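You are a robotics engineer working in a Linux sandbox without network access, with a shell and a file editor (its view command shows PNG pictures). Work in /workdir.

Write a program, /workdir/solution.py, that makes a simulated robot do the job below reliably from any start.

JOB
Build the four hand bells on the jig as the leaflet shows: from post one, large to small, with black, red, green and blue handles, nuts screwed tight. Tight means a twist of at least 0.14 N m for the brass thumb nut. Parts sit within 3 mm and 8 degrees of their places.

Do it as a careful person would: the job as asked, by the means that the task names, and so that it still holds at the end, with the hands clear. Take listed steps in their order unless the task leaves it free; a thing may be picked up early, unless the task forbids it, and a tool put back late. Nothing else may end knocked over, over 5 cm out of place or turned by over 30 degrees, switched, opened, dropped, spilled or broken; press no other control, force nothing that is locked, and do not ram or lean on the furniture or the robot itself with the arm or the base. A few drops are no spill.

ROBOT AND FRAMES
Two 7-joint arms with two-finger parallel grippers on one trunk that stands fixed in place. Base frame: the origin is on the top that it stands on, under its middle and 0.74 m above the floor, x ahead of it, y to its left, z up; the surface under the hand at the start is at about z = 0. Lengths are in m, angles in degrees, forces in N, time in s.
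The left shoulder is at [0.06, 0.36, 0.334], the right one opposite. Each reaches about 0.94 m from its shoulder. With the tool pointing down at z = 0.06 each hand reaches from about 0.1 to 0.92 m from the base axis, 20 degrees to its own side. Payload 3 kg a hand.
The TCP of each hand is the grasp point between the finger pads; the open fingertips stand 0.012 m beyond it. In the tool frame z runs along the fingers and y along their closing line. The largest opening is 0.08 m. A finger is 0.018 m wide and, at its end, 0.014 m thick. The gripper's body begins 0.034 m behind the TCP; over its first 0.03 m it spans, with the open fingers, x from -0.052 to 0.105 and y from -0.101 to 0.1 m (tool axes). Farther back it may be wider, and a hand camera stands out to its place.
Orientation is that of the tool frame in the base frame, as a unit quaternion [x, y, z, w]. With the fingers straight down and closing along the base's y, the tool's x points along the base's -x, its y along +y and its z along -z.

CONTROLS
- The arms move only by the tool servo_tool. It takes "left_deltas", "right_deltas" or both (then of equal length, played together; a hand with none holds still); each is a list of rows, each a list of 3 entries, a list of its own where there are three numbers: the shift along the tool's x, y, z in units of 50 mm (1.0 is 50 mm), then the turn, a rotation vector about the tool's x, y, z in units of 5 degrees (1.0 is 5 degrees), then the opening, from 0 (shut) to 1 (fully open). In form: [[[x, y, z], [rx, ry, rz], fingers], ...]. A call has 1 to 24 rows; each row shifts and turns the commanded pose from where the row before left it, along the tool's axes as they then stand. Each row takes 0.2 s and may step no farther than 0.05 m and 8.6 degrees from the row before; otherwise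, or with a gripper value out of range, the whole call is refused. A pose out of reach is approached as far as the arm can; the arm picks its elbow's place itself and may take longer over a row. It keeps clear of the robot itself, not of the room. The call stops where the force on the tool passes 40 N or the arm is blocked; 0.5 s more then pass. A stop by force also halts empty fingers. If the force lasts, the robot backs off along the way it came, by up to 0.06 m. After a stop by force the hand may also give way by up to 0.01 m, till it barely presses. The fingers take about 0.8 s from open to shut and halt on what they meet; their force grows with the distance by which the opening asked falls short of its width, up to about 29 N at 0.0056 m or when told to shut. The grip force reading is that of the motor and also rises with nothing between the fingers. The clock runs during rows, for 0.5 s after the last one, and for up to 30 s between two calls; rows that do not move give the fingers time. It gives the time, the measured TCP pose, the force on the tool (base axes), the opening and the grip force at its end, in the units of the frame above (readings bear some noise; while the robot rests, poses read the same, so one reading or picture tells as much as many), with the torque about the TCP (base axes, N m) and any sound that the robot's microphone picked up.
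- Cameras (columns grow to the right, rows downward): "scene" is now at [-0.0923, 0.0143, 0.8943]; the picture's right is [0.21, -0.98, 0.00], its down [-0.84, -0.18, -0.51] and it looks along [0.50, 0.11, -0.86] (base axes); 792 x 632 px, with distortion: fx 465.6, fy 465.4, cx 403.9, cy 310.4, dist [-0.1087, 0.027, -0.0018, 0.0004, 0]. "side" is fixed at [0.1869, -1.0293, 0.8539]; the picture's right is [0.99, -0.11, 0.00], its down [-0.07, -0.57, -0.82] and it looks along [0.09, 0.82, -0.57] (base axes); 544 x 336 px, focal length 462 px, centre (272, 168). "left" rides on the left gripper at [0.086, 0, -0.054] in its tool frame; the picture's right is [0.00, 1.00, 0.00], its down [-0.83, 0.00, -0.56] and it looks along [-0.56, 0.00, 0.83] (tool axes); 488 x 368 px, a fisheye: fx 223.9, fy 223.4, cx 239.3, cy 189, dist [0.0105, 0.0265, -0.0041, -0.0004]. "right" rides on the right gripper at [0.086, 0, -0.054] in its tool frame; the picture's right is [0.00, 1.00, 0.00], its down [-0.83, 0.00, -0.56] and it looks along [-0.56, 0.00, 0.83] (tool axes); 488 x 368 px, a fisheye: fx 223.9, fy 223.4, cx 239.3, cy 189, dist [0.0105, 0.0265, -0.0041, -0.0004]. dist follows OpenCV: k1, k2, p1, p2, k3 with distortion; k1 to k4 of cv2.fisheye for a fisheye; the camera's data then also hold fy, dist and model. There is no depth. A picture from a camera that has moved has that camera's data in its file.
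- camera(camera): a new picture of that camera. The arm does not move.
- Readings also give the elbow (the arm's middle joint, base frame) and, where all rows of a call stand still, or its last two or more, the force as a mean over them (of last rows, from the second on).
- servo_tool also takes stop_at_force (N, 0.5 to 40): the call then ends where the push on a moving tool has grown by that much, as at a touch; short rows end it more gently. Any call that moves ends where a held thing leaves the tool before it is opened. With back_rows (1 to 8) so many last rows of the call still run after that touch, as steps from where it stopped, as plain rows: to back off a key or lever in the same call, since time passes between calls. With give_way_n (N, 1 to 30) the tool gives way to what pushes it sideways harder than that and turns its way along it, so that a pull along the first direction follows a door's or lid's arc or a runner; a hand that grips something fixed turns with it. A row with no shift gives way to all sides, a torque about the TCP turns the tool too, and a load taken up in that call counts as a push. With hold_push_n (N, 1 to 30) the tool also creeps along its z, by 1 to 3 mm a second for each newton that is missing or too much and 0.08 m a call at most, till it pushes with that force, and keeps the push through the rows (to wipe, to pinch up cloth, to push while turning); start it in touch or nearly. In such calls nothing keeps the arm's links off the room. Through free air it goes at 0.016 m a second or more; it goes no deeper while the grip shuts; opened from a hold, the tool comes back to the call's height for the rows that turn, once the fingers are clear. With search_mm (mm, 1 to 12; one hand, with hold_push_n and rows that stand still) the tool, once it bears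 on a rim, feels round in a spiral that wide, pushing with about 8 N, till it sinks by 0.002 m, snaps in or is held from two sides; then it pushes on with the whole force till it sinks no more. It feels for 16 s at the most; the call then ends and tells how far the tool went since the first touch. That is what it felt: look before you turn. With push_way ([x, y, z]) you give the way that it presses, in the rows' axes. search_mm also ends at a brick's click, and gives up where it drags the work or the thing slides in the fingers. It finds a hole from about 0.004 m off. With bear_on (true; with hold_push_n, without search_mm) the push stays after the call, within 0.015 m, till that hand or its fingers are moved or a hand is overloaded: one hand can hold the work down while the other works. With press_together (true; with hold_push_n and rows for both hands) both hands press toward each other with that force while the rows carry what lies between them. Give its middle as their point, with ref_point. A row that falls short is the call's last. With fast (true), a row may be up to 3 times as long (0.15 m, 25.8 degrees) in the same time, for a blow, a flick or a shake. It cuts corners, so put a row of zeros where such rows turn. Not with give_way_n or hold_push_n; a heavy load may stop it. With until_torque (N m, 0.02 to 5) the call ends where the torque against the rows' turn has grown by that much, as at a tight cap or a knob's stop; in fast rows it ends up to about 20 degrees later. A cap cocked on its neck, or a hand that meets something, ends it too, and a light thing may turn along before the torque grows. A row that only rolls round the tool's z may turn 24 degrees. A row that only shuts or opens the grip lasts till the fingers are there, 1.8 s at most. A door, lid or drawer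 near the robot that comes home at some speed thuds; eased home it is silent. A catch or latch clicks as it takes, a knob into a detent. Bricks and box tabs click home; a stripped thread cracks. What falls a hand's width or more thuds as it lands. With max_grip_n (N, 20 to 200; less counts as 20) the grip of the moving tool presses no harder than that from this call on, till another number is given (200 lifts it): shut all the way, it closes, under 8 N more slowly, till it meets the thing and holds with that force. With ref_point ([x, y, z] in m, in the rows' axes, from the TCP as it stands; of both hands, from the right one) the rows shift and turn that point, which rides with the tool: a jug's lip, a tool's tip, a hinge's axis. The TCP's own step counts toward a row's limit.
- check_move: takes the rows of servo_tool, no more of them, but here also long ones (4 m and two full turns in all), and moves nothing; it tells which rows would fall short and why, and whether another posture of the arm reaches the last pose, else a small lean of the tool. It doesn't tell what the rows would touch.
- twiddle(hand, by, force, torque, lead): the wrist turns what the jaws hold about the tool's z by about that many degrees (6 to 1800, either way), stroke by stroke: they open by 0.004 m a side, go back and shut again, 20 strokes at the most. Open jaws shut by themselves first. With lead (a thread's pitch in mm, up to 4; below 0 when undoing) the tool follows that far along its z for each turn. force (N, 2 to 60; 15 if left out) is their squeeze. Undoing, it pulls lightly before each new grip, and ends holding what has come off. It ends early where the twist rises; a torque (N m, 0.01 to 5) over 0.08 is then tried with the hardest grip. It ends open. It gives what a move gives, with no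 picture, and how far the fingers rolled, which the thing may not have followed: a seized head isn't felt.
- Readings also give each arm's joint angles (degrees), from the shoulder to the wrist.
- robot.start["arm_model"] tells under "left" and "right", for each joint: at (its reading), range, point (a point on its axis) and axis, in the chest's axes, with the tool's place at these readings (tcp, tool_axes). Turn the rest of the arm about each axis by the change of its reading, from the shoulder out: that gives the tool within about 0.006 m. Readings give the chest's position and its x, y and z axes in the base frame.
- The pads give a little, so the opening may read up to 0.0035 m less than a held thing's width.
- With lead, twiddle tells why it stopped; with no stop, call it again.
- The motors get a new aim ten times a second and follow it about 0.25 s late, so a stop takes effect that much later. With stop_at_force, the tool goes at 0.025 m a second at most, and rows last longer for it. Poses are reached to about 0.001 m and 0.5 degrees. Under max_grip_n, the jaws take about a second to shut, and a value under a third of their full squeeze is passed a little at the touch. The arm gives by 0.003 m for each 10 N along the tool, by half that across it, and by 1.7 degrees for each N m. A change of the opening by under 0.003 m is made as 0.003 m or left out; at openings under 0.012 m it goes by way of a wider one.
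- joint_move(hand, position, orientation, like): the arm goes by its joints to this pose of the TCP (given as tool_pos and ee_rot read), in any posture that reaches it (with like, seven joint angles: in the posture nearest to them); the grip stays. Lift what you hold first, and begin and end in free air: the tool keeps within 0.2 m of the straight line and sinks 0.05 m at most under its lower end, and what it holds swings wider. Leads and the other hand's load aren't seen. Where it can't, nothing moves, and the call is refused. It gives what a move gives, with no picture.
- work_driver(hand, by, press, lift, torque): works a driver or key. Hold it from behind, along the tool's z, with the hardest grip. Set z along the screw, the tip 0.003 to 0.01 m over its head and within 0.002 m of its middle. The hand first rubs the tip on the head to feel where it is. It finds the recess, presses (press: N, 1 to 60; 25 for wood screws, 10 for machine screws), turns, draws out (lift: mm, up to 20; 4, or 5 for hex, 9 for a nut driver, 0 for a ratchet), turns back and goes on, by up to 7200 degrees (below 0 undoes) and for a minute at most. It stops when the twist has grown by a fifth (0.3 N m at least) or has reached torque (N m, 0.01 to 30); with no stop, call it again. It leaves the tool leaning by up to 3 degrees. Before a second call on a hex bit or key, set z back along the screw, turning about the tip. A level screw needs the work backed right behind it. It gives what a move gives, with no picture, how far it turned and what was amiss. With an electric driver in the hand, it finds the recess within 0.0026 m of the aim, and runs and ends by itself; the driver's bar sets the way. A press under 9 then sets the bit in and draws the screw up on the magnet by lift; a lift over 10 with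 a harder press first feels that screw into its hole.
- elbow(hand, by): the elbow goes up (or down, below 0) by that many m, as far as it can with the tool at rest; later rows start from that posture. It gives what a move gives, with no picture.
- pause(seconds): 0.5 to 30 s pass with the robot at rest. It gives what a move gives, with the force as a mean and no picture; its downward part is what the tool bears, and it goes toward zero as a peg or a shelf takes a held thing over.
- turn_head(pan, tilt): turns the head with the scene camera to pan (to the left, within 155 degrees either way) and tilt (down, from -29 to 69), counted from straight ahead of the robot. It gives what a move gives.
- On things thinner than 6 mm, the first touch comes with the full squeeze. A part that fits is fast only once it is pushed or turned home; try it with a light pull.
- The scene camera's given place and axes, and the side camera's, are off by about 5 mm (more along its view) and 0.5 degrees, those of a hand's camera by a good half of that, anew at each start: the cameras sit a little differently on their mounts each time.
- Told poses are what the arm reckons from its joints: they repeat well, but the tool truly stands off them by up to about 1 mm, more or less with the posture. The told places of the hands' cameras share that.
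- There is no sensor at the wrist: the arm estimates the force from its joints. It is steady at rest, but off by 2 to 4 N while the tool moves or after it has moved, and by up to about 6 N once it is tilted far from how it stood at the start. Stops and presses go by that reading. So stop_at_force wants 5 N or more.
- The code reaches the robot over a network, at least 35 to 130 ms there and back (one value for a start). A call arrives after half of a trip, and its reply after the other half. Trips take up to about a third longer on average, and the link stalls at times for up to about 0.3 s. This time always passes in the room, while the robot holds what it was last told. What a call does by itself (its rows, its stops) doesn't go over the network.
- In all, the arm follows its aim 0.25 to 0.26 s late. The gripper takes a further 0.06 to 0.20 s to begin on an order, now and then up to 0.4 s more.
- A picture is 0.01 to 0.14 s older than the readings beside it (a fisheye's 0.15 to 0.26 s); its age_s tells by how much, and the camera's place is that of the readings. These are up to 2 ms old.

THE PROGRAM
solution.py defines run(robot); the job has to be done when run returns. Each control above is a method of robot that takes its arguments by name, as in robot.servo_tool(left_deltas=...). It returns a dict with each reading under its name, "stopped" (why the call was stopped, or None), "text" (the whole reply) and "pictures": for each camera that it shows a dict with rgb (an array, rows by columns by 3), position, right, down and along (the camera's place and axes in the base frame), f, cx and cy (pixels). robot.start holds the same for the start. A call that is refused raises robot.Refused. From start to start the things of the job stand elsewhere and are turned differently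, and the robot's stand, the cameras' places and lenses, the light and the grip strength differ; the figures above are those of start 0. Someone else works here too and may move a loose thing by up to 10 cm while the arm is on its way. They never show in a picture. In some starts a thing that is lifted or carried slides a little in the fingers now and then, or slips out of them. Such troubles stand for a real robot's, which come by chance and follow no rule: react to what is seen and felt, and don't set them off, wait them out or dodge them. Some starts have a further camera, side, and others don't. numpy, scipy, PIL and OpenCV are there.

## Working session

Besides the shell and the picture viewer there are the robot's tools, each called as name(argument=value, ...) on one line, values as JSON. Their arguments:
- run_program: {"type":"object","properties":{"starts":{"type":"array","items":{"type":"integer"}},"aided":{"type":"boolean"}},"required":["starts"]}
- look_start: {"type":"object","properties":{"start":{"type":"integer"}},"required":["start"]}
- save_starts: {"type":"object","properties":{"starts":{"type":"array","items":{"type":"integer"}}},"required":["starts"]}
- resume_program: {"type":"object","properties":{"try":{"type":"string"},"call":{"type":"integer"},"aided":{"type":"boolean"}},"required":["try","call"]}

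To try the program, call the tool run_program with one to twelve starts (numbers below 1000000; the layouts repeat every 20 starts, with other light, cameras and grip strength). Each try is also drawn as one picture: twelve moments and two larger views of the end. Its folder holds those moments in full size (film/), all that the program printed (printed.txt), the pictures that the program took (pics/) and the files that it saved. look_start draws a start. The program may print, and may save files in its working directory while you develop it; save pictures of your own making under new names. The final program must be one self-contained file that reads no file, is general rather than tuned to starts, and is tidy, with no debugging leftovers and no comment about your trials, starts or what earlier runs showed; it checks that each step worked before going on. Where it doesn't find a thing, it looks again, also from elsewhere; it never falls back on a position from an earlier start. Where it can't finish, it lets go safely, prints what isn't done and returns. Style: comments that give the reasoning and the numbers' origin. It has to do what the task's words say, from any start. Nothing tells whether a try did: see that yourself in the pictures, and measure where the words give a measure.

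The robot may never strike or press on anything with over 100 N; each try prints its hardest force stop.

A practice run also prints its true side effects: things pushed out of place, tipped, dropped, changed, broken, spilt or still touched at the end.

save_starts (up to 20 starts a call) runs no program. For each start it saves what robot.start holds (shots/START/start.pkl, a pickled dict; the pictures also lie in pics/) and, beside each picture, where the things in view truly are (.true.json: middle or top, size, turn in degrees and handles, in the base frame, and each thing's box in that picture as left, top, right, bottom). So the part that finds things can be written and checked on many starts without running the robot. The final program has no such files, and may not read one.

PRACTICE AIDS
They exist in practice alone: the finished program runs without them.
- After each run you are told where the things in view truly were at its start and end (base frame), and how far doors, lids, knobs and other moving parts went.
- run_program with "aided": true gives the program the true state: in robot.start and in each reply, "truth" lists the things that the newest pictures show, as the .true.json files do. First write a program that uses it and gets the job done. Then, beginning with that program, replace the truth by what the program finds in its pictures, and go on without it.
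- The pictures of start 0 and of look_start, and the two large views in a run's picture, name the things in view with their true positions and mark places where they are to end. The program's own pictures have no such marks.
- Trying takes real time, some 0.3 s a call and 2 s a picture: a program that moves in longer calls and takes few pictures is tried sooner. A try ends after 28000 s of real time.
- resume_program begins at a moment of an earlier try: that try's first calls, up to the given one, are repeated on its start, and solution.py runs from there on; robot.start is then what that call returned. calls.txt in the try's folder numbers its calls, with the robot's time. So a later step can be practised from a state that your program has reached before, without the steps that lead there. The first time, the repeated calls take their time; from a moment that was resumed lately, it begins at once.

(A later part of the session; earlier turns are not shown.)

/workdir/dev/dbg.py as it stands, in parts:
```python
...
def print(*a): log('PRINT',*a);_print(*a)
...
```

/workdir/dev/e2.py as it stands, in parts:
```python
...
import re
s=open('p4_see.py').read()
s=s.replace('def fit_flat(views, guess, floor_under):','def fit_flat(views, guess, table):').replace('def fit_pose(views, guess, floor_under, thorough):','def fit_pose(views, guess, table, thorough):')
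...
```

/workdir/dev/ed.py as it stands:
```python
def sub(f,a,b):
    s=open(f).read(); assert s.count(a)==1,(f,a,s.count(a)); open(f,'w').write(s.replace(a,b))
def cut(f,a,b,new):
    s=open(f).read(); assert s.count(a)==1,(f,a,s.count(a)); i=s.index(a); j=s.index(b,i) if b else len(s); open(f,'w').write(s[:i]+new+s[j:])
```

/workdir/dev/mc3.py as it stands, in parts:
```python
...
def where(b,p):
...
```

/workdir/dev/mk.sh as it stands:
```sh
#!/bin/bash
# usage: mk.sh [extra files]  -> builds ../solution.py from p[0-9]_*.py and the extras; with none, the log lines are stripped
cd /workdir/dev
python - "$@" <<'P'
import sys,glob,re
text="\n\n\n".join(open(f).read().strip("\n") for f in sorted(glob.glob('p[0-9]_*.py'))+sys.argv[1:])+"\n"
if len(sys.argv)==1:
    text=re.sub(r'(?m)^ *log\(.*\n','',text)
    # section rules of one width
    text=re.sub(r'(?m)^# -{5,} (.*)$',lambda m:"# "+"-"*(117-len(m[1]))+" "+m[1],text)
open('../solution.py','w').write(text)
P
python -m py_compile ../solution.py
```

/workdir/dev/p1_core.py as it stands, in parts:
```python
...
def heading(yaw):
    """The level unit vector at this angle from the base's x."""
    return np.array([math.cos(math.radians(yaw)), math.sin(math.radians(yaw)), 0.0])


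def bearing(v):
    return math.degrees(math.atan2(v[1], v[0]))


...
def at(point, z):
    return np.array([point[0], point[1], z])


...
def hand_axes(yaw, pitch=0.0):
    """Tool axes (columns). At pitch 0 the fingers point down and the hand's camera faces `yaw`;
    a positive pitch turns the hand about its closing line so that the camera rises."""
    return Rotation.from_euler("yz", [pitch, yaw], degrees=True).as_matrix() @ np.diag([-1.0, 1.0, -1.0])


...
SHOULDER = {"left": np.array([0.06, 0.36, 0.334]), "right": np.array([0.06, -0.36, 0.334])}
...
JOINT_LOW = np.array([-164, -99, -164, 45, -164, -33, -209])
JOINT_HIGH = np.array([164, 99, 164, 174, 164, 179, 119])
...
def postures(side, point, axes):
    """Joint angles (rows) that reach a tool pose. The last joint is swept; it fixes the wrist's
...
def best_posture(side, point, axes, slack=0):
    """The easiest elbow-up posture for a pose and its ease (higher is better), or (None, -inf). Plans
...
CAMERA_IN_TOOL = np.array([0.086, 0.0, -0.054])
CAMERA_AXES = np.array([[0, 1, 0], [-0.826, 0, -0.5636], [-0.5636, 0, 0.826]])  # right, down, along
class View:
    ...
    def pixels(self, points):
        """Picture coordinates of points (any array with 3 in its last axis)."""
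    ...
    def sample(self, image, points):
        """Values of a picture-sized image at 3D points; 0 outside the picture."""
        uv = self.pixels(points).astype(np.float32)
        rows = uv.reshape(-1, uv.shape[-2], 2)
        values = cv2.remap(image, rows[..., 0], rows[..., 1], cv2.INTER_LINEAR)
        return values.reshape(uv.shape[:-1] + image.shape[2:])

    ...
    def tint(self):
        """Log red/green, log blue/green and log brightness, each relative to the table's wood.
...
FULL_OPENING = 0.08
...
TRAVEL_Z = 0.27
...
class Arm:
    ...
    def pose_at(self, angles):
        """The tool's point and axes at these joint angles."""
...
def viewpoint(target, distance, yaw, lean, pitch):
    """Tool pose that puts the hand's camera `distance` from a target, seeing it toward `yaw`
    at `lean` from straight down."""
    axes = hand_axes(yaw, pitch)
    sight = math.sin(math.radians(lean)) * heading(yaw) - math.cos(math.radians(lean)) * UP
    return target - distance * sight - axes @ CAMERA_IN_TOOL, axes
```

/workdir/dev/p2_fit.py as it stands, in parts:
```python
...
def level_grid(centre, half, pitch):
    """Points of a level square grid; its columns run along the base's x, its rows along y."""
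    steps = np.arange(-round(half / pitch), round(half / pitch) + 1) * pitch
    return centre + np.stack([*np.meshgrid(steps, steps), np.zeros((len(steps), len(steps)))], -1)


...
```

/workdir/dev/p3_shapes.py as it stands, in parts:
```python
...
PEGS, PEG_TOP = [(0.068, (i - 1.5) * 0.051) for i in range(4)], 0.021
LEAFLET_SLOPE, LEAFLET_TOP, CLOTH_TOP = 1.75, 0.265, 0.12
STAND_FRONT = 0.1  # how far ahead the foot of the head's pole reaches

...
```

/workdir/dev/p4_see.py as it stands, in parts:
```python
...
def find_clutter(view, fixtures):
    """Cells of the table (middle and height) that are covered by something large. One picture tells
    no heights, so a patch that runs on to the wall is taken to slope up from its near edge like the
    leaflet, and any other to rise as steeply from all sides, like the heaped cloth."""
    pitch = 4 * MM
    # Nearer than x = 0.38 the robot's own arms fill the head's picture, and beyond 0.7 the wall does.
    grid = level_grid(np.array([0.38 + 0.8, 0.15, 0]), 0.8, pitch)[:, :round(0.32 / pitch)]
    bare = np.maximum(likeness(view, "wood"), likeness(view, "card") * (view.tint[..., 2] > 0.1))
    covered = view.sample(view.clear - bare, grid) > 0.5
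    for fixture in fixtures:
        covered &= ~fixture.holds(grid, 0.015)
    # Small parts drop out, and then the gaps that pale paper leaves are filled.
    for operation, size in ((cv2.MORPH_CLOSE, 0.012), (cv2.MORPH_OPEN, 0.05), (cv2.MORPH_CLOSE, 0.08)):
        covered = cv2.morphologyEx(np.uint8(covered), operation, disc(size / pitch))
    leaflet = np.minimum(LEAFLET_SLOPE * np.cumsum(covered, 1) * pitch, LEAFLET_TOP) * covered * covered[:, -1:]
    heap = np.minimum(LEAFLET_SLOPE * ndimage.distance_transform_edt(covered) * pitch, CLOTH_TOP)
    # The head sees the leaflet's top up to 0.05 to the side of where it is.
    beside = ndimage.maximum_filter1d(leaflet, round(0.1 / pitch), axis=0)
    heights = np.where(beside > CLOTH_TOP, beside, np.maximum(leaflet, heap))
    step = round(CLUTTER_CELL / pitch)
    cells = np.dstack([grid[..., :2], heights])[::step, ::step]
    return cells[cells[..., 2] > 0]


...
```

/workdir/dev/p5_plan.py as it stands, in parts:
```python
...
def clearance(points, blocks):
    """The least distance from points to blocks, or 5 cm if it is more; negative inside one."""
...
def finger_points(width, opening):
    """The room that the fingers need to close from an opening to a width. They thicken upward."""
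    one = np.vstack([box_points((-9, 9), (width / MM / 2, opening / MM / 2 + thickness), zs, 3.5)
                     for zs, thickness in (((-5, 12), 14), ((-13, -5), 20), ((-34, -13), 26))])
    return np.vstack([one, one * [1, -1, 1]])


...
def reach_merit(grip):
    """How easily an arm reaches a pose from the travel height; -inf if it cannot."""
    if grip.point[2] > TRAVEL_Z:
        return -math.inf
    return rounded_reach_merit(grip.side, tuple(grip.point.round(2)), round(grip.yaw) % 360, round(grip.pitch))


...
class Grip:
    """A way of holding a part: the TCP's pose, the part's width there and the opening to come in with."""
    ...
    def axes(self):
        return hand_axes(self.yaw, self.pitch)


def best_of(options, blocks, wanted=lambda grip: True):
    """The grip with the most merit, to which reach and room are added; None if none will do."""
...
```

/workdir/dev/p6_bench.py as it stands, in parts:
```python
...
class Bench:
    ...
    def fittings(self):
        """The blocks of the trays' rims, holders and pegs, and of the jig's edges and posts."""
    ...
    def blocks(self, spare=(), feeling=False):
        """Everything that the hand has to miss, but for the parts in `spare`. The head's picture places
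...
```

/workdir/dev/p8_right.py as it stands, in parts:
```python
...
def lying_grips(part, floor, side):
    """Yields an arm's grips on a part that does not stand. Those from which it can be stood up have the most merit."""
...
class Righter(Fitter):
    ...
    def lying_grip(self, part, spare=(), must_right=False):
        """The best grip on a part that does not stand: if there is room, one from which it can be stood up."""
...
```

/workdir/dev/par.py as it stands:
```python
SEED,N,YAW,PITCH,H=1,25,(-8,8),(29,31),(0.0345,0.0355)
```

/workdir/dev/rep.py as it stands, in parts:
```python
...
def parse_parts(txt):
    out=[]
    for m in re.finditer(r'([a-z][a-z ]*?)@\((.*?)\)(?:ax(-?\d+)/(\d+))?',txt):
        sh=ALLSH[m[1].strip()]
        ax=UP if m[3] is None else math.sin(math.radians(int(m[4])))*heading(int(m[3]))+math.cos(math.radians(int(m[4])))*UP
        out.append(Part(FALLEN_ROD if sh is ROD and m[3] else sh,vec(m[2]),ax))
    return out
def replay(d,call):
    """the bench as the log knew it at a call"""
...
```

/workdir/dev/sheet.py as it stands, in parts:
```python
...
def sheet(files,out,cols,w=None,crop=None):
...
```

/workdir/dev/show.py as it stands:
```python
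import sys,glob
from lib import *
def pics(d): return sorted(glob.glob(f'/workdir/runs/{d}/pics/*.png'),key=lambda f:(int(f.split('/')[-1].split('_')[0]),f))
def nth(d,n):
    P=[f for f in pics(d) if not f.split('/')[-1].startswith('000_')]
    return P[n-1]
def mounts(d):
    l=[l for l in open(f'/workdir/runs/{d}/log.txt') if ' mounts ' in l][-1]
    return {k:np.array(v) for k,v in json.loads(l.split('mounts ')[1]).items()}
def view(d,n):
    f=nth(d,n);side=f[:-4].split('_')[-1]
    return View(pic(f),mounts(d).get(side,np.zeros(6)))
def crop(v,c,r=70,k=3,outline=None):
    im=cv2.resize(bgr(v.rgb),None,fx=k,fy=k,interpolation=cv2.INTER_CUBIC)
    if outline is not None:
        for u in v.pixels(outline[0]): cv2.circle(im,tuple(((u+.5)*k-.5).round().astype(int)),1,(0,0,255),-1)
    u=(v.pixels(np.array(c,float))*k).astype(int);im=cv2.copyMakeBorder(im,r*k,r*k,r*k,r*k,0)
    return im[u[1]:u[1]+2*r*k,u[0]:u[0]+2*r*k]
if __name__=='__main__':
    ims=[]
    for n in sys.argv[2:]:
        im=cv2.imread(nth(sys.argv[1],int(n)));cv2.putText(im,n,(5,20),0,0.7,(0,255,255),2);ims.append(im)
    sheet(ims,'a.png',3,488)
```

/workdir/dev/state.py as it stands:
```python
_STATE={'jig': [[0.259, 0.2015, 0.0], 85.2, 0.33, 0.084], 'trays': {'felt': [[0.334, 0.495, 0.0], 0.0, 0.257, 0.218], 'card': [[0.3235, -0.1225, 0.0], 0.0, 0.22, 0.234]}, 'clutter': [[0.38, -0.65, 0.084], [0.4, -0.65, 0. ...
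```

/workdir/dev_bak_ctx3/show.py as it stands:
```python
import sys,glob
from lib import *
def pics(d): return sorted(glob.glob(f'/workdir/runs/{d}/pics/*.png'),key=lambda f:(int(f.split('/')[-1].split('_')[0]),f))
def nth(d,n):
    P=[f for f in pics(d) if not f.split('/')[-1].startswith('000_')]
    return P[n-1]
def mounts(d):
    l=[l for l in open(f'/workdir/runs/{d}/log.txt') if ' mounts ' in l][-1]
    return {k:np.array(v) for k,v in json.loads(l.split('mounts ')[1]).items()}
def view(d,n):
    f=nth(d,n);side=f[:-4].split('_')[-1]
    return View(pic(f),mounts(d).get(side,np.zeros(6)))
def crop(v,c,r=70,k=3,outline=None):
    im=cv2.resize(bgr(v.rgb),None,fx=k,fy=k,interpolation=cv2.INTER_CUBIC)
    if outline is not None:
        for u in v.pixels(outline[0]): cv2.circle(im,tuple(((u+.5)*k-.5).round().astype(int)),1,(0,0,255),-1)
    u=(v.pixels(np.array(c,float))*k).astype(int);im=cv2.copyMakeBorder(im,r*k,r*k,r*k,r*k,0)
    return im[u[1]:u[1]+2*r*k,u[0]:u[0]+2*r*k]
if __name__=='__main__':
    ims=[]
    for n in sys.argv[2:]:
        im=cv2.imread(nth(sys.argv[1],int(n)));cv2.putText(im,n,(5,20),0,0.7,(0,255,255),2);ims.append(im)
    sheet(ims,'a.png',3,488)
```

View /workdir/runs/042_start56/film.png

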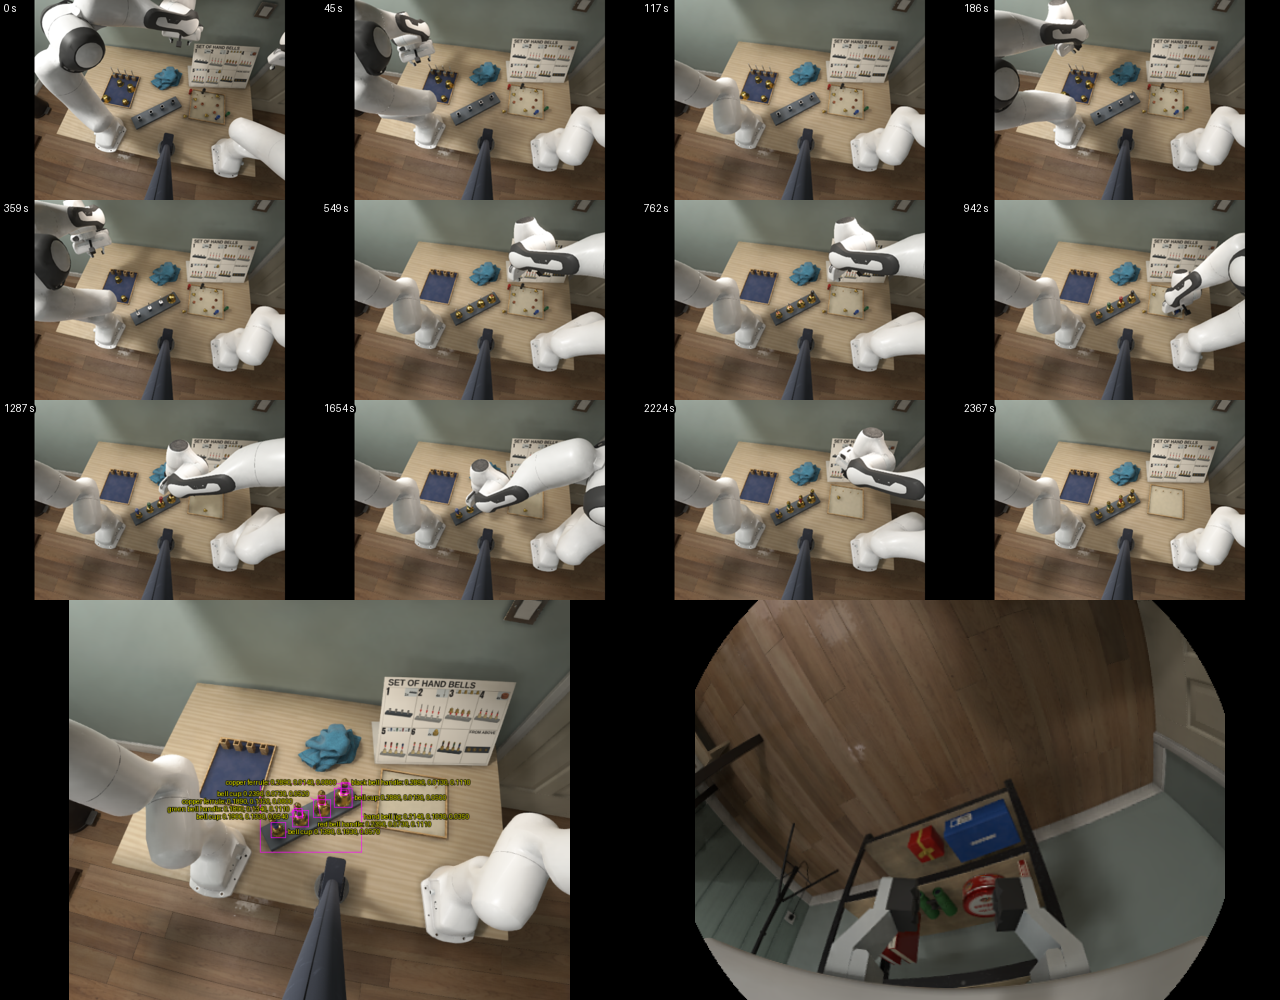

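```bash
cd /workdir/dev; grep -a " jig \|twiddle 3\|PRINT\|hover.*(1[0-9][0-9]\.[0-9],[12][0-9][0-9]" /workdir/runs/023_start16/log.txt | cut -c1-150; grep -n -B3 -A3 "POLE" /workdir/runs/023_start16/solution.py | sed -n 1,60p; grep -ah " jig " /workdir/runs/0*/log.txt | awk '{print $4,$5}' | sed 's/[(),]/ /g' | awk '{a=$4*3.14159/180; printf "%d,%d,%d ", $1,$2,$4; for(s=-1;s<=1;s+=2) printf "(%d,%d)", $1+s*117*cos(a), $2+s*117*sin(a); print ""}' | sort -n | awk -F'[, ]' '{k=int($1/6)" "int($3/8); if(!(k in s)){s[k]=1;print}}'
```

```text
c59 p11 jig (214.0,102.0,0.0) 129.6000
c869 p123 hover <r (188.5,132.7,152.5) y60 p0 o12 m105>
c941 p132 hover <r (139.4,191.7,152.5) y75 p0 o12 m29>
c954 p133 PRINT All four bells are built and their nuts are tight.
211,96,237 (274,195)(147,-2)
214,102,129 (288,11)(139,192)
215,184,86 (208,67)(222,301)
216,184,86 (209,67)(223,301)
226,88,-63 (173,193)(278,-16)
233,96,105 (263,-17)(202,209)
247,184,246 (294,291)(200,76)
247,98,105 (278,-14)(215,211)
259,201,85 (249,84)(268,318)
274,179,-90 (276,296)(272,62)
293,190,-89 (293,307)(293,73)
294,189,-90 (294,305)(294,72)
332,193,89 (331,76)(332,309)
```

```bash
cd /workdir/dev; cat rep.py lay.py; sed -n 1113,1140p /workdir/runs/042_start40/calls.txt | tr '\n' ';'; python - <<'E'
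from show import *
for n in (184,185,186,187):
    f=nth('042_start40',n);v=view('042_start40',n);ax=v.axes.T@CAMERA_AXES
    print(n,f[-14:],(v.eye-ax@CAMERA_IN_TOOL).round(3),round(bearing(-ax[:,0])),ax[:,2].round(2))
E
```

```text
from aims import *
import pickle
class FakeRobot:
    class Refused(Exception): pass
    def __init__(s): s.start=pickle.load(open(glob.glob('/workdir/shots/*/start.pkl')[0],'rb'))
ALLSH={s.name:s for s in [ROD,*CUPS,FERRULE,*HANDLES,NUT]}
def parse_parts(txt):
    out=[]
    for m in re.finditer(r'([a-z][a-z ]*?)@\((.*?)\)(?:ax(-?\d+)/(\d+))?',txt):
        sh=ALLSH[m[1].strip()]
        ax=UP if m[3] is None else math.sin(math.radians(int(m[4])))*heading(int(m[3]))+math.cos(math.radians(int(m[4])))*UP
        out.append(Part(FALLEN_ROD if sh is ROD and m[3] else sh,vec(m[2]),ax))
    return out
def replay(d,call):
    """the bench as the log knew it at a call"""
    b=Builder(FakeRobot())
    v=view(d,1);mid=np.array([0.35,0.1,0])
    b.jig=find_frame(v,'jig',JIG_SIZE,PLATE_TOP,mid,0.6)
    b.trays={c:find_frame(v,c,s,TRAY_FLOOR,mid,0.6) for c,(s,_) in TRAYS.items()}
    b.clutter=find_clutter(v,[b.jig,*b.trays.values()])
    for s,m in mounts(d).items(): b.arms[s].mount=m
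    for l in open(f'/workdir/runs/{d}/log.txt'):
        if int(l.split()[0][1:])>call: break
        if m:=re.match(r'c\d+ p\d+ jig \((.*?)\) (-?[\d.]+)',l): b.jig=Frame(vec(m[1]),float(m[2]),*JIG_SIZE)
        if m:=re.match(r'c\d+ p\d+ stock \((.*?)\) (-?[\d.]+)(.*)',l):
            c=min(b.trays,key=lambda c:apart(b.trays[c].centre,vec(m[1])))
            b.trays[c]=Frame(vec(m[1]),float(m[2]),*TRAYS[c][0]);b.loose[c]=parse_parts(m[3])
        if m:=re.match(r'c\d+ p\d+ recognise (.*)',l):
            p=parse_parts(m[1])[1]
            for i in range(4):
                if apart(p.base,post_top(b.jig,i))<0.012 and p.base[2]>0.02 and len(b.bells[i])<5 and p.shape is LEAFLET[len(b.bells[i])][i]: b.bells[i].append(p)
    return b
from lib import *
def truth(s):
    T=[]
    for f in glob.glob(f'/workdir/shots/{s}/pics/*.true.json'):
        t=json.load(open(f));t=t if isinstance(t,list) else t.get('things',t)
        T+=[x for x in t if all(x['centre']!=y['centre'] for y in T)]
    return T
class FakeArm:
    def __init__(s,side): s.side=side;s.parked=False
def bench(s):
    T=truth(s);b=Builder.__new__(Builder)
    b.arms={k:FakeArm(k) for k in SHOULDER};b.failed_grips=[];b.failed_parts=[];b.bells=[[] for _ in range(4)];b.loose={c:[] for c in (*TRAYS,'astray')};b.held=None
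    j=[t for t in T if 'jig' in t['name']][0];b.jig=Frame(at(j['centre'],0),j['yaw'],*JIG_SIZE)
    R=[t for t in T if 'rod' in t['name']];yaw=R[0]['yaw']+90
    c=np.mean([r['centre'] for r in R],0)
    b.trays={'felt':Frame(at(c-0.095*heading(yaw),0),yaw,*CUP_TRAY_SIZE),'card':Frame(np.array([.325,-.122,0]),0,*SMALL_TRAY_SIZE)}
    g=level_grid(np.array([.6,0,0]),.4,.02).reshape(-1,3)
    b.clutter=np.array([[x,y,min(.23,1.25*(x-.48))] for x,y,_ in g if .5<=x<.7 and -.35<y<.05]+[[x,y,min(.23,1.25*(x-.40))] for x,y,_ in g if np.hypot(x-.51,y-.19)<.09])
    for t in T:
        if 'cup' in t['name']:
            b.loose['felt'].append(Part(CUPS[round((0.049-t['size'][2])/.004)],at(t['centre'],t['foot_top_z'][0]),UP))
    return b,T
1113 2302.1 s joint_move;1114 2303.1 s servo_tool;1115 2303.7 s camera;1116 2311.7 s servo_tool;1117 2313.1 s joint_move;1118 2314.5 s servo_tool;1119 2315.0 s camera;1120 2316.5 s servo_tool;1121 2317.9 s joint_move;1122 2319.6 s servo_tool;1123 2320.1 s camera;1124 2321.8 s servo_tool;1125 2323.6 s joint_move;1126 2325.2 s joint_move;1127 2327.6 s joint_move;1128 2329.1 s servo_tool;1129 2331.1 s joint_move;1130 2334.3 s joint_move;1131 2336.5 s joint_move;1132 2337.5 s servo_tool;1133 2339.3 s joint_move;1134 2342.0 s joint_move;1135 2344.5 s joint_move;1136 2346.1 s servo_tool;1137 2348.7 s joint_move;1138 2350.5 s joint_move;1139 2353.6 s joint_move;1140 2354.7 s servo_tool;184 /1183_left.png [0.4 0.6 0.2] 51 [-0.19 -0.25 -0.95]
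185 /1187_left.png [0.36 0.45 0.12] 17 [-0.29 -0.09 -0.95]
186 /1191_left.png [0.27 0.39 0.08] 62 [-0.28 -0.52 -0.81]
187 /1209_left.png [0.46 0.48 0.2 ] 1 [-0.31 -0.01 -0.95]
```

```bash
cd /workdir/dev; ./mk.sh dbg.py; head -20 lib.py; cat > t.py <<'E'
from rep import *
b=replay('042_start40',1116)
part=[p for p in b.loose['felt'] if 'smallest' in p.shape.name][0]
radial=bearing(part.middle-SHOULDER['left'])
b.arms['right'].parked=True
yaw,lean=radial-90,28
options=[]
for side,turn,pitch in product(SHOULDER,range(-60,61,15),range(0,46,9)):
    point,_=viewpoint(part.middle,0.17,yaw+turn,lean,pitch)
    options.append(Grip(side,point,yaw+turn,pitch,FULL_OPENING,FULL_OPENING,-abs(turn)-2*abs(lean+pitch-16)))
pose=best_of(map(b.rated,options),b.blocks())
print(pose)
arm=b.arms['right']
y=PARK_YAW['right'];p0=at(SHOULDER['right']+PARK_REACH*heading(y),TRAVEL_Z)
first=best_posture('right',p0,hand_axes(y),15)[0]
posture=best_posture('right',at(pose.point,TRAVEL_Z),pose.axes,15)[0]
print(first.round(),posture.round())
count=math.ceil((abs(posture-first)/[45,25,45,25,45,30,360]).max())
for a in np.linspace(first,posture,count+1):
    p,ax=arm.pose_at(a);print(a.round(),p.round(3),ax[:,2].round(2),round(bearing(-ax[:,0])))
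E
python t.py
```

```text
import glob,json,sys,numpy as np,cv2
np.set_printoptions(precision=2,suppress=True,linewidth=170)
import os
for f in sorted(glob.glob('/workdir/dev/p[0-9]_*.py')): exec(compile(open(f).read(),f,'exec'))
from sheet import sheet
def log(*a): pass
def pic(png):
    p=json.load(open(png[:-4]+'.json')); p['rgb']=cv2.imread(png)[...,::-1].copy(); return p
def survey(d):
    s=json.load(open(d+'/survey.json'));P={}
    for f in sorted(glob.glob(d+'/pics/*.png'))[4:]:
        p=pic(f)
        if 'scene' in f: P['scene']=p;continue
        for t,pos in s['tags']:
            if t not in P and np.allclose(pos,p['position'],atol=2e-4): P[t]=p;break
    return P,s['truth']
def bgr(x): return np.clip(x,0,255).astype(np.uint8)[...,::-1].copy()
STARTS=(0,3,7,8,12,13,16)
_M={}
def calibrated(s,run='012'):
Grip(side='right', point=array([0.29, 0.46, 0.09]), yaw=-88.32401530526909, pitch=27, width=0.08, opening=0.08, merit=np.float64(-54.714402008437844), rights=False)
[-120.   12.    6.  112.   -1.   56.    1.] [  47.   60.   48.   59.  -39.   49. -185.]
[-120.   12.    6.  112.   -1.   56.    1.] [-0.19 -0.9   0.27] [ 0.  0. -1.] -115
[-79.  24.  16.  99. -11.  54. -46.] [ 0.35 -0.97  0.26] [-0.   -0.08 -1.  ] -12
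[-37.  36.  27.  86. -20.  53. -92.] [ 0.77 -0.56  0.25] [ 0.17 -0.06 -0.98] 87
[   5.   48.   38.   72.  -30.   51. -138.] [0.75 0.05 0.26] [ 0.23  0.21 -0.95] -179
[  47.   60.   48.   59.  -39.   49. -185.] [0.29 0.46 0.27] [-0.01  0.45 -0.89] -88
```

```bash
cd /workdir/dev; grep -a "stock" /workdir/runs/042_start40/log.txt | tail -2 | cut -c1-250; cat > t.py <<'E'
from rep import *
d='042_start40'
b=replay(d,260)
V=[view(d,n) for n in range(37,81)]
c=np.array([.5,.19,0])
pitch=0.002
zs=np.arange(0,0.14,0.003)
good=[v for v in V if v.fisheye and v.sample(v.clear,(c+[[0,0,.04],[0,0,.04]]))[0]>0.5]
print(len(good))
costs=[]
for z in zs:
    g=level_grid(at(c,z),0.14,pitch)
    L=[];W=[]
    for v in good:
        l=v.sample(v.tint[...,2].astype(np.float32).copy(),g);w=v.sample(v.clear,g)
        l=l-cv2.GaussianBlur(l,(0,0),5);l/=np.sqrt(cv2.GaussianBlur(l*l,(0,0),4)+1e-4)
        L.append(l*w);W.append(w)
    L=np.array(L);W=np.array(W)
    m=L.sum(0)/np.maximum(W.sum(0),3)
    costs.append(cv2.GaussianBlur(m*m,(0,0),2.5))
costs=np.array(costs);H=zs[costs.argmax(0)];conf=costs.max(0)
g=level_grid(c,0.14,pitch)
np.set_printoptions(linewidth=200)
print('x  ',(g[0,::10,0]*1000).round().astype(int))
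for r in range(0,len(g),10):
    row=[]
    for k in range(0,len(g),10):
        cell=b.clutter[np.linalg.norm(b.clutter[:,:2]-g[r,k,:2],axis=1)<0.0142]
        row.append(f"{H[r,k]*1000:3.0f}{'/' if conf[r,k]>0.2 else '?'}{cell[:,2].max(initial=0)*1000:<3.0f}")
    print(f"{g[r,0,1]*1000:4.0f}",' '.join(row))
E
python t.py
```

```text
c1796 p281 stock (324.5,-123.5,0.0) -0.2000 nut@(247.4,-22.7,16.3)ax-132/90 nut@(269.0,-258.0,10.4)ax0/90 ferrule@(301.2,-51.6,6.0)
c1852 p289 stock (324.5,-123.5,0.0) -0.2000 nut@(247.0,-23.4,16.3)ax-130/90 nut@(269.0,-258.5,10.4)ax0/90 ferrule@(301.1,-51.7,6.0)
22
x   [360 380 400 420 440 460 480 500 520 540 560 580 600 620 640]
  50  39/0    36/0    39/0    39/0    24/0    21/0     0/14    0/49   15/84    6/154   9/189   6/224   0/259   3/265   0/265
  70  54/0     0/0    63/0     0/0    36/0    36?0     0/14   18/49   27/84   15/154  21/189  24/224   9/259  12/265   6/265
  90  66/0     0/0    66/0    12/0    33/0    39/0    30/25    3/56   39/89   15/126  12/161  21/196  51/231   3/265   0/265
 110  81/0     0/0    81/0     6/0     3/7    60/25    6/49   54/74   45/103  24/70   45/35   18/0    24/0    27/0     9/0  
 130   0/0   114/0    93/0    60/0    30/21   33/53   54/74   66/99   54/109  21/75   57/44   30/16    6/0    42/0    21/0  
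 150   9/0   108/0    12/0    69/0    87/28   48/63   78/95   75/120  54/120  54/91   66/56   21/21   39/0     0/0    24/0  
 170  12/0   120/0    15/0    75/10   63/41   54/72   90/104  81/120 117/120  75/97   78/66   51/35   30/10    6/0    24/0  
 190  42/0     6/7     6/16   45/35   63/59   63/88  102/119  90/120  90/120  90/104  69/80   42/56    6/21    6/0     0/0  
 210   0/0     3/42   27/49   48/63   60/84   78/109  75/120  93/109  72/91  105/78   78/55   48/31   45/10   39/0    15/0  
 230  15/0     6/63   36/70   36/82   48/99   60/111 120/105  51/84   45/60  117/44   66/30   36/7    45/0    21/0    33/0  
 250  36?0    27/28   24/36   54/50   63/74   33/77  129/70   30/59    0/35    9/14   12/0    69/0    60/0    51/0    21/0  
 270 111/0    27/0     0/7     0/25  123/49  138/43    9/35  108/35    9/10   12/0    72/0     0/0    48/0     0/0    36/0  
 290  39/0    24/0     9/0     0/0     3/16    3/10    0/0     0/0     0/0   120/0    36/0     0/0    51/0     0/0    24/0  
 310 138/0   138/0     6/0     0/0     0/0     0/0   138/0     0/0    57/0    45/0     0/0     0/0    27/0     0/0    18/0  
 330   0/0     3/0     0/0     3/0     0/0    54/0     3/0    60/0    93/0     6/0     6/0    21/0     6/0     6/0     3/0  
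```

```bash
cd /workdir/dev; cat > t.py <<'E'
from rep import *
d='042_start40'
b=replay(d,260)
part=parse_parts('largest cup@(347,272,28)ax6/103')[0]
v=view(d,47)
ims=[]
for n in (47,48,49):
    v=view(d,n);im=cv2.resize(bgr(v.rgb),None,fx=2,fy=2)
    for c in b.clutter:
        u=v.pixels(at(c,0))*2
        if np.all(abs(u)<2000) and c[0]<.6 and c[1]>.08: cv2.putText(im,f"{c[2]*100:.0f}",tuple((u+[-4,4]).astype(int)),0,0.4,(0,255,255),1)
    ims.append(im[:600,100:876])
sheet(ims[:2],'a.png',2,776)
B=b.blocks([part],True);nc=len(b.clutter)
names=['robot']*len(ROBOT_BLOCKS)+['wall']+['fit']*len(b.fittings())+['plate']+['clutter']*nc
names+=['part']*(len(B)-len(names));names=np.array(names)
import collections
cnt=collections.Counter()
for side in SHOULDER:
  for g in lying_grips(part,0,side):
    if reach_merit(g)==-math.inf: continue
    f=g.point+finger_points(g.width,g.opening)@g.axes.T;body=g.point+HAND_BODY@g.axes.T
    bad=tuple(f'{w}:{n}' for n in set(names) for w,P,m in(('f',f,0),('b',body,.004)) if clearance(P,B[names==n])<=m)
    if len(bad)<2: cnt[(tuple(sorted(bad)),round(g.yaw),g.pitch)]+=1
print(cnt)
E
python t.py
```

```text
Counter()
```

View /workdir/dev/a.png

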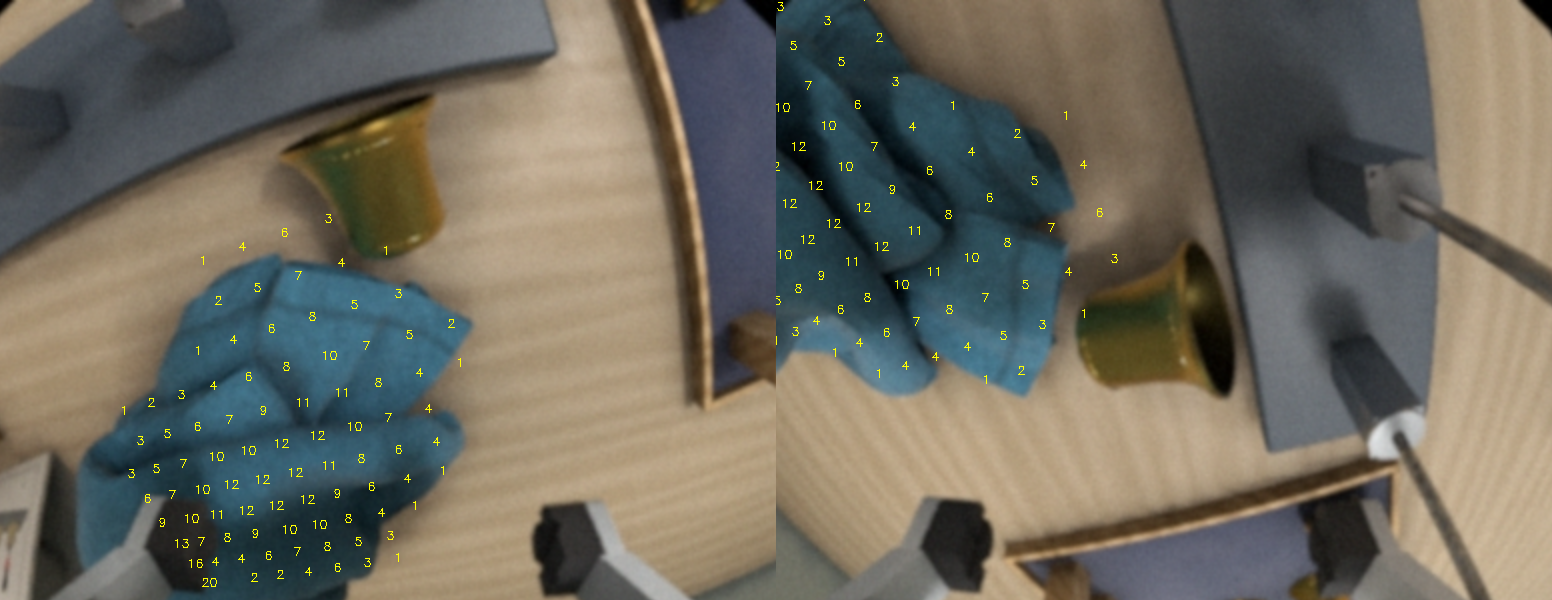

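```bash
cd /workdir/dev; python - <<'E'
from ed import *
sub('p4_see.py','''    heap = np.minimum(LEAFLET_SLOPE * ndimage.distance_transform_edt(covered) * pitch, CLOTH_TOP)
''','''    heap = np.interp(ndimage.distance_transform_edt(np.pad(covered, 1))[1:-1, 1:-1] * pitch, *CLOTH_PROFILE.T)
''')
sub('p4_see.py','''np.where(beside > CLOTH_TOP, beside''','''np.where(beside > CLOTH_PROFILE.max() + 0.02, beside''')
sub('p4_see.py','''leaflet, and any other to rise as steeply from all sides, like the heaped cloth."""''','''leaflet, and any other to rise from all sides like the heaped cloth."""''')
sub('p3_shapes.py','''LEAFLET_SLOPE, LEAFLET_TOP, CLOTH_TOP = 1.75, 0.265, 0.12
''','''LEAFLET_SLOPE, LEAFLET_TOP = 1.75, 0.265
CLOTH_PROFILE = np.array([(0, 0), (0.01, 0.005), (0.03, 0.05), (0.09, 0.1)])  # its height by the way in from its edge
''')
E
cat > t.py <<'E'
from rep import *
import collections
d='042_start40'
b=replay(d,260)
for txt in ('(347,272,28)ax6/103','(344,278,28)ax-1/103','(349,294,28)ax-10/103','(361,312,28)ax-22/103'):
  part=parse_parts('largest cup@'+txt)[0]
  B=b.blocks([part],True);nc=len(b.clutter)
  names=['robot']*len(ROBOT_BLOCKS)+['wall']+['fit']*len(b.fittings())+['plate']+['clutter']*nc
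  names+=['part']*(len(B)-len(names));names=np.array(names)
  cnt=collections.Counter()
  for side in SHOULDER:
   for g in lying_grips(part,0,side):
    if reach_merit(g)==-math.inf: continue
    f=g.point+finger_points(g.width,g.opening)@g.axes.T;body=g.point+HAND_BODY@g.axes.T
    bad=tuple(f'{w}:{n}' for n in set(names) for w,P,m in(('f',f,0),('b',body,.004)) if clearance(P,B[names==n])<=m)
    if len(bad)<3: cnt[tuple(sorted(bad))]+=1
  print(txt,cnt.most_common(8),b.lying_grip(part))
E
python t.py
```

```text
(347,272,28)ax6/103 [(('b:clutter', 'f:clutter'), 248), (('b:clutter',), 106), (('f:clutter',), 60), (('b:fit', 'b:part'), 29), (('b:part', 'f:clutter'), 28), ((), 10), (('b:part',), 7)] Grip(side='right', point=array([0.38, 0.27, 0.03]), yaw=171.0, pitch=0, width=np.float64(0.03991677018633541), opening=np.float64(0.05746751466911501), merit=np.float64(16.38673932884815), rights=np.False_)
(344,278,28)ax-1/103 [(('b:clutter', 'f:clutter'), 196), (('b:clutter',), 132), (('b:fit', 'b:part'), 83), ((), 23), (('b:part', 'f:clutter'), 10), (('b:part',), 4), (('f:clutter',), 4)] Grip(side='right', point=array([0.38, 0.28, 0.03]), yaw=179.0, pitch=0, width=np.float64(0.03991677018633541), opening=np.float64(0.05235395028840177), merit=np.float64(48.66588230123553), rights=False)
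(349,294,28)ax-10/103 [(('b:clutter', 'f:clutter'), 182), (('b:clutter',), 144), (('b:fit', 'b:part'), 89), ((), 17), (('b:clutter', 'b:part'), 16), (('b:part', 'f:clutter'), 8), (('f:clutter',), 7), (('b:fit', 'f:clutter'), 3)] Grip(side='right', point=array([0.38, 0.29, 0.03]), yaw=170.0, pitch=0, width=np.float64(0.03991677018633541), opening=np.float64(0.05228844515119836), merit=np.float64(60.023767788826106), rights=False)
(361,312,28)ax-22/103 [(('b:clutter', 'f:clutter'), 235), (('b:clutter',), 214), (('b:fit', 'b:part'), 117), ((), 37), (('f:fit', 'f:plate'), 20), (('f:clutter',), 14), (('b:part',), 9), (('b:part', 'f:clutter'), 7)] Grip(side='right', point=array([0.39, 0.3 , 0.03]), yaw=158.0, pitch=0, width=np.float64(0.03991677018633541), opening=np.float64(0.05213805500219802), merit=np.float64(61.61768608134766), rights=False)
```

```bash
cd /workdir/dev; python - <<'E'
from ed import *
sub('p4_see.py','''np.where(beside > CLOTH_PROFILE.max() + 0.02, beside''','''np.where(beside > LEAFLET_TOP / 2, beside''')
sub('p4_see.py','''The head sees the leaflet's top up to''','''The head sees the leaflet's upper half up to''')
E
cat mcall.sh mc3.py; nproc; cat > t.py <<'E'
from rep import *
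b=replay('042_start40',1116)
rng=np.random.default_rng(0)
def near(side,p,ax,like):
    q=postures(side,p,ax);q=q[((q>JOINT_LOW-2)&(q<JOINT_HIGH+2)).all(1)]
    return q[np.linalg.norm(q-like,axis=1).argmin()] if len(q) else None
HAND=np.vstack([HAND_BODY,finger_points(.08,.08)])[::5]
def gapto(p,ax):
    P=p+HAND@ax.T
    on=(P[:,1]>-.37)&(P[:,1]<.07)
    # signed distance to the leaflet's slab, top edge at x=.65,z=.265
    d=np.where(P[:,2]>.265,np.hypot(np.maximum(.651-P[:,0],0),P[:,2]-.265),(.5+P[:,2]/1.75-P[:,0])*.87)
    return min(d[on].min(initial=1),(.74-P[:,0]).min()),P[:,2].min(),P[P[:,0]>.44,2].max(initial=0)
def rp(side):
    if rng.random()<.3: y=PARK_YAW[side];return at(SHOULDER[side]+PARK_REACH*heading(y),TRAVEL_Z),hand_axes(y)
    while 1:
        g=Grip(side,np.array([rng.uniform(.15,.48),rng.uniform(-.3,.6),.1]),rng.uniform(0,360),rng.choice([0,0,15,27,45,-15,-25]),0,0)
        if reach_merit(g)>-10: return at(g.point,TRAVEL_Z),g.axes
pairs=[(s,rp(s),rp(s)) for s in ('left','right')*150]
for mode,steps in (('x',[45,25,45,25,45,30,360]),('r',[45,25,45,25,45,30,360]),('r',[35,25,45,25,45,30,360]),('x',[25,25,45,25,45,30,360])):
    R=[];N=0
    for side,(p0,a0),(p1,a1) in pairs:
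        arm=b.arms[side];q0=best_posture(side,p0,a0,15)[0];q1=best_posture(side,p1,a1,15)[0]
        if q0 is None or q1 is None: continue
        count=max(1,math.ceil((abs(q1-q0)/steps).max()));Q=[q0];N+=count
        for a in np.linspace(q0,q1,count+1)[1:-1]:
            p,ax=arm.pose_at(a);s=SHOULDER[side]
            if mode=='x': p=np.array([min(p[0],.5),p[1],.27])
            else: p=at(s+(p-s)*min(1,(.5-s[0])/max(p[0]-s[0],1e-3)),.27)
            q=near(side,p,ax,a)
            if q is not None: Q.append(q)
        Q.append(q1)
        G=np.array([gapto(*arm.pose_at(a)) for u,w in zip(Q,Q[1:]) for a in np.linspace(u,w,7)[1:-1]])
        R.append((G[:,0].min(),G[:,1].min(),G[:,2].max(),len(Q)-1<count))
    R=np.array(R)
    print(mode,steps[0],N/len(R),'gap',np.quantile(R[:,0],[0,.01,.03,.1])*1e3,'low',np.quantile(R[:,1],[0,.03])*1e3,'high',np.quantile(R[:,2],[.97,1])*1e3,'skipped',R[:,3].mean())
E
time python t.py
```

```text
export OMP_NUM_THREADS=1
(for s in ferrule "large cup"; do python mc3.py $1 "$s" 100 $2; done > o1.txt 2>&1 & for s in nut "green handle"; do python mc3.py $1 "$s" 100 $2; done > o2.txt 2>&1; wait); cat o1.txt o2.txt; python ls3.py $1 none
"""usage: mc3.py tag shape n [only-failures-of tag]: parts that rolled away from the carrying path"""
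from rep import *
import time,sys
exec(open("dbg.py").read().split("_N=")[0])
def log(*a): pass
class Stop(Exception): pass
def can_nudge(b,p):
    def take(side): raise Stop
    b.take=take
    try: return b.nudge(p)
    except Stop: return True
RUNS=('037_start29','037_start30','038_start35','038_start37','038_start38')
def benches():
    if not os.path.exists('benches.pkl'):
        B={}
        for d in RUNS:
            b=replay(d,200);B[d]=dict(jig=(b.jig.centre,b.jig.yaw),trays={c:(t.centre,t.yaw) for c,t in b.trays.items()},clutter=b.clutter)
        pickle.dump(B,open('benches.pkl','wb'))
    return pickle.load(open('benches.pkl','rb'))
def bench(S,shape):
    b=Builder(FakeRobot());b.jig=Frame(*S['jig'],*JIG_SIZE);b.trays={c:Frame(*t,*TRAYS[c][0]) for c,t in S['trays'].items()};b.clutter=S['clutter']
    stage=[k for k,r in enumerate(LEAFLET) if shape in r][0]
    b.bells=[[Part(LEAFLET[k][i],at(post_top(b.jig,i),home_height(LEAFLET[k][i])),UP) for k in range(stage+(i<2))] for i in range(4)]
    return b
def cases(shape,n):
    f=f'cases_{shape.name[-3:]}.pkl'
    if os.path.exists(f): return pickle.load(open(f,'rb'))[:n]
    rng=np.random.default_rng(3);out=[];B=benches()
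    while len(out)<200:
        d=RUNS[len(out)%len(RUNS)];b=bench(B[d],shape);blocks=b.blocks()
        fits=lambda p:clearance(p.hoops().reshape(-1,3),blocks)>0
        a=b.trays[tray_of(shape)].centre+at(rng.uniform(-.11,.11,2),0);e=post_top(b.jig,rng.integers(4))
        c=at(a+(e-a)*rng.uniform(0,0.8),0)+at(rng.normal(0,0.05,2),0);yaw=rng.uniform(0,360)
        stands=rng.random()<(0.35 if shape is FERRULE else 0.4 if shape in CUPS else 0)
        mk=lambda c:Part(shape,at(c,b.floor_under(c)+3e-4),UP) if stands else lying(shape,c,b.floor_under(c)+3e-4,yaw)
        p=mk(c)
        if not fits(p): continue
        w=0.002*heading(yaw+90+rng.normal(0,20))
        for _ in range(int(rng.exponential(0.15)/0.002)):
            q=mk(c+w)
            if not fits(q): break
            p,c=q,c+w
        if -0.04<c[0]<0.72 and -0.44<c[1]<0.82: out.append((d,p.base-3e-4*UP,p.axis))
    pickle.dump(out,open(f,'wb'));return out[:n]
def where(b,p):
    m=p.middle
    if b.jig.holds(m): return 'plate'
    if any(t.holds(m) for t in b.trays.values()): return 'tray'
    if np.linalg.norm(b.clutter[:,:2]-m[:2],axis=1).min()<0.06: return 'clutter'
    if b.jig.holds(m,0.05): return 'jig'
    if apart(m,POLE)<0.17: return 'pole'
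    if min(apart(m,s) for s in SHOULDER.values())<0.2: return 'base'
    return 'open'
if __name__=='__main__':
    tag,shape,n=sys.argv[1],ALLSH[sys.argv[2]],int(sys.argv[3]);B=benches();key=shape.name[-3:]
    old=pickle.load(open(f'mc_{sys.argv[4]}_{key}.pkl','rb')) if len(sys.argv)>4 else None
    R=[];t=time.time()
    for i,(d,base,axis) in enumerate(cases(shape,n)):
        b=bench(B[d],shape);p=Part(shape,base,axis)
        if old and old[i][1] in('grip',): R.append(old[i]);continue
        r='grip' if b.grip_on(p,2) else 'nudge' if can_nudge(b,p) else 'none'
        R.append((where(b,p),r,f"{i} {d[-2:]} {_f(p)}"))
    pickle.dump(R,open(f'mc_{tag}_{key}.pkl','wb'))
    print(shape.name,f"{time.time()-t:.0f}s",' '.join(f"{w}:{[sum(r[:2]==(w,k) for r in R) for k in('grip','nudge','none')]}" for w in sorted({r[0] for r in R})))
2
x 45 3.006666666666667 gap [-0.08 11.86 34.62 57.33] low [204.64 224.86] high [577.   625.49] skipped 0.0
r 45 3.006666666666667 gap [-12.81  13.94  35.87  63.69] low [179.58 226.91] high [578.2  614.94] skipped 0.0
r 35 3.5033333333333334 gap [-6.3  24.6  36.24 61.95] low [135.08 224.86] high [575.91 601.88] skipped 0.0
x 25 4.41 gap [ 7.84 31.02 36.3  60.04] low [179.   232.17] high [571.9  603.52] skipped 0.0
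real	0m7.798s
user	0m7.725s
sys	0m0.138s
```

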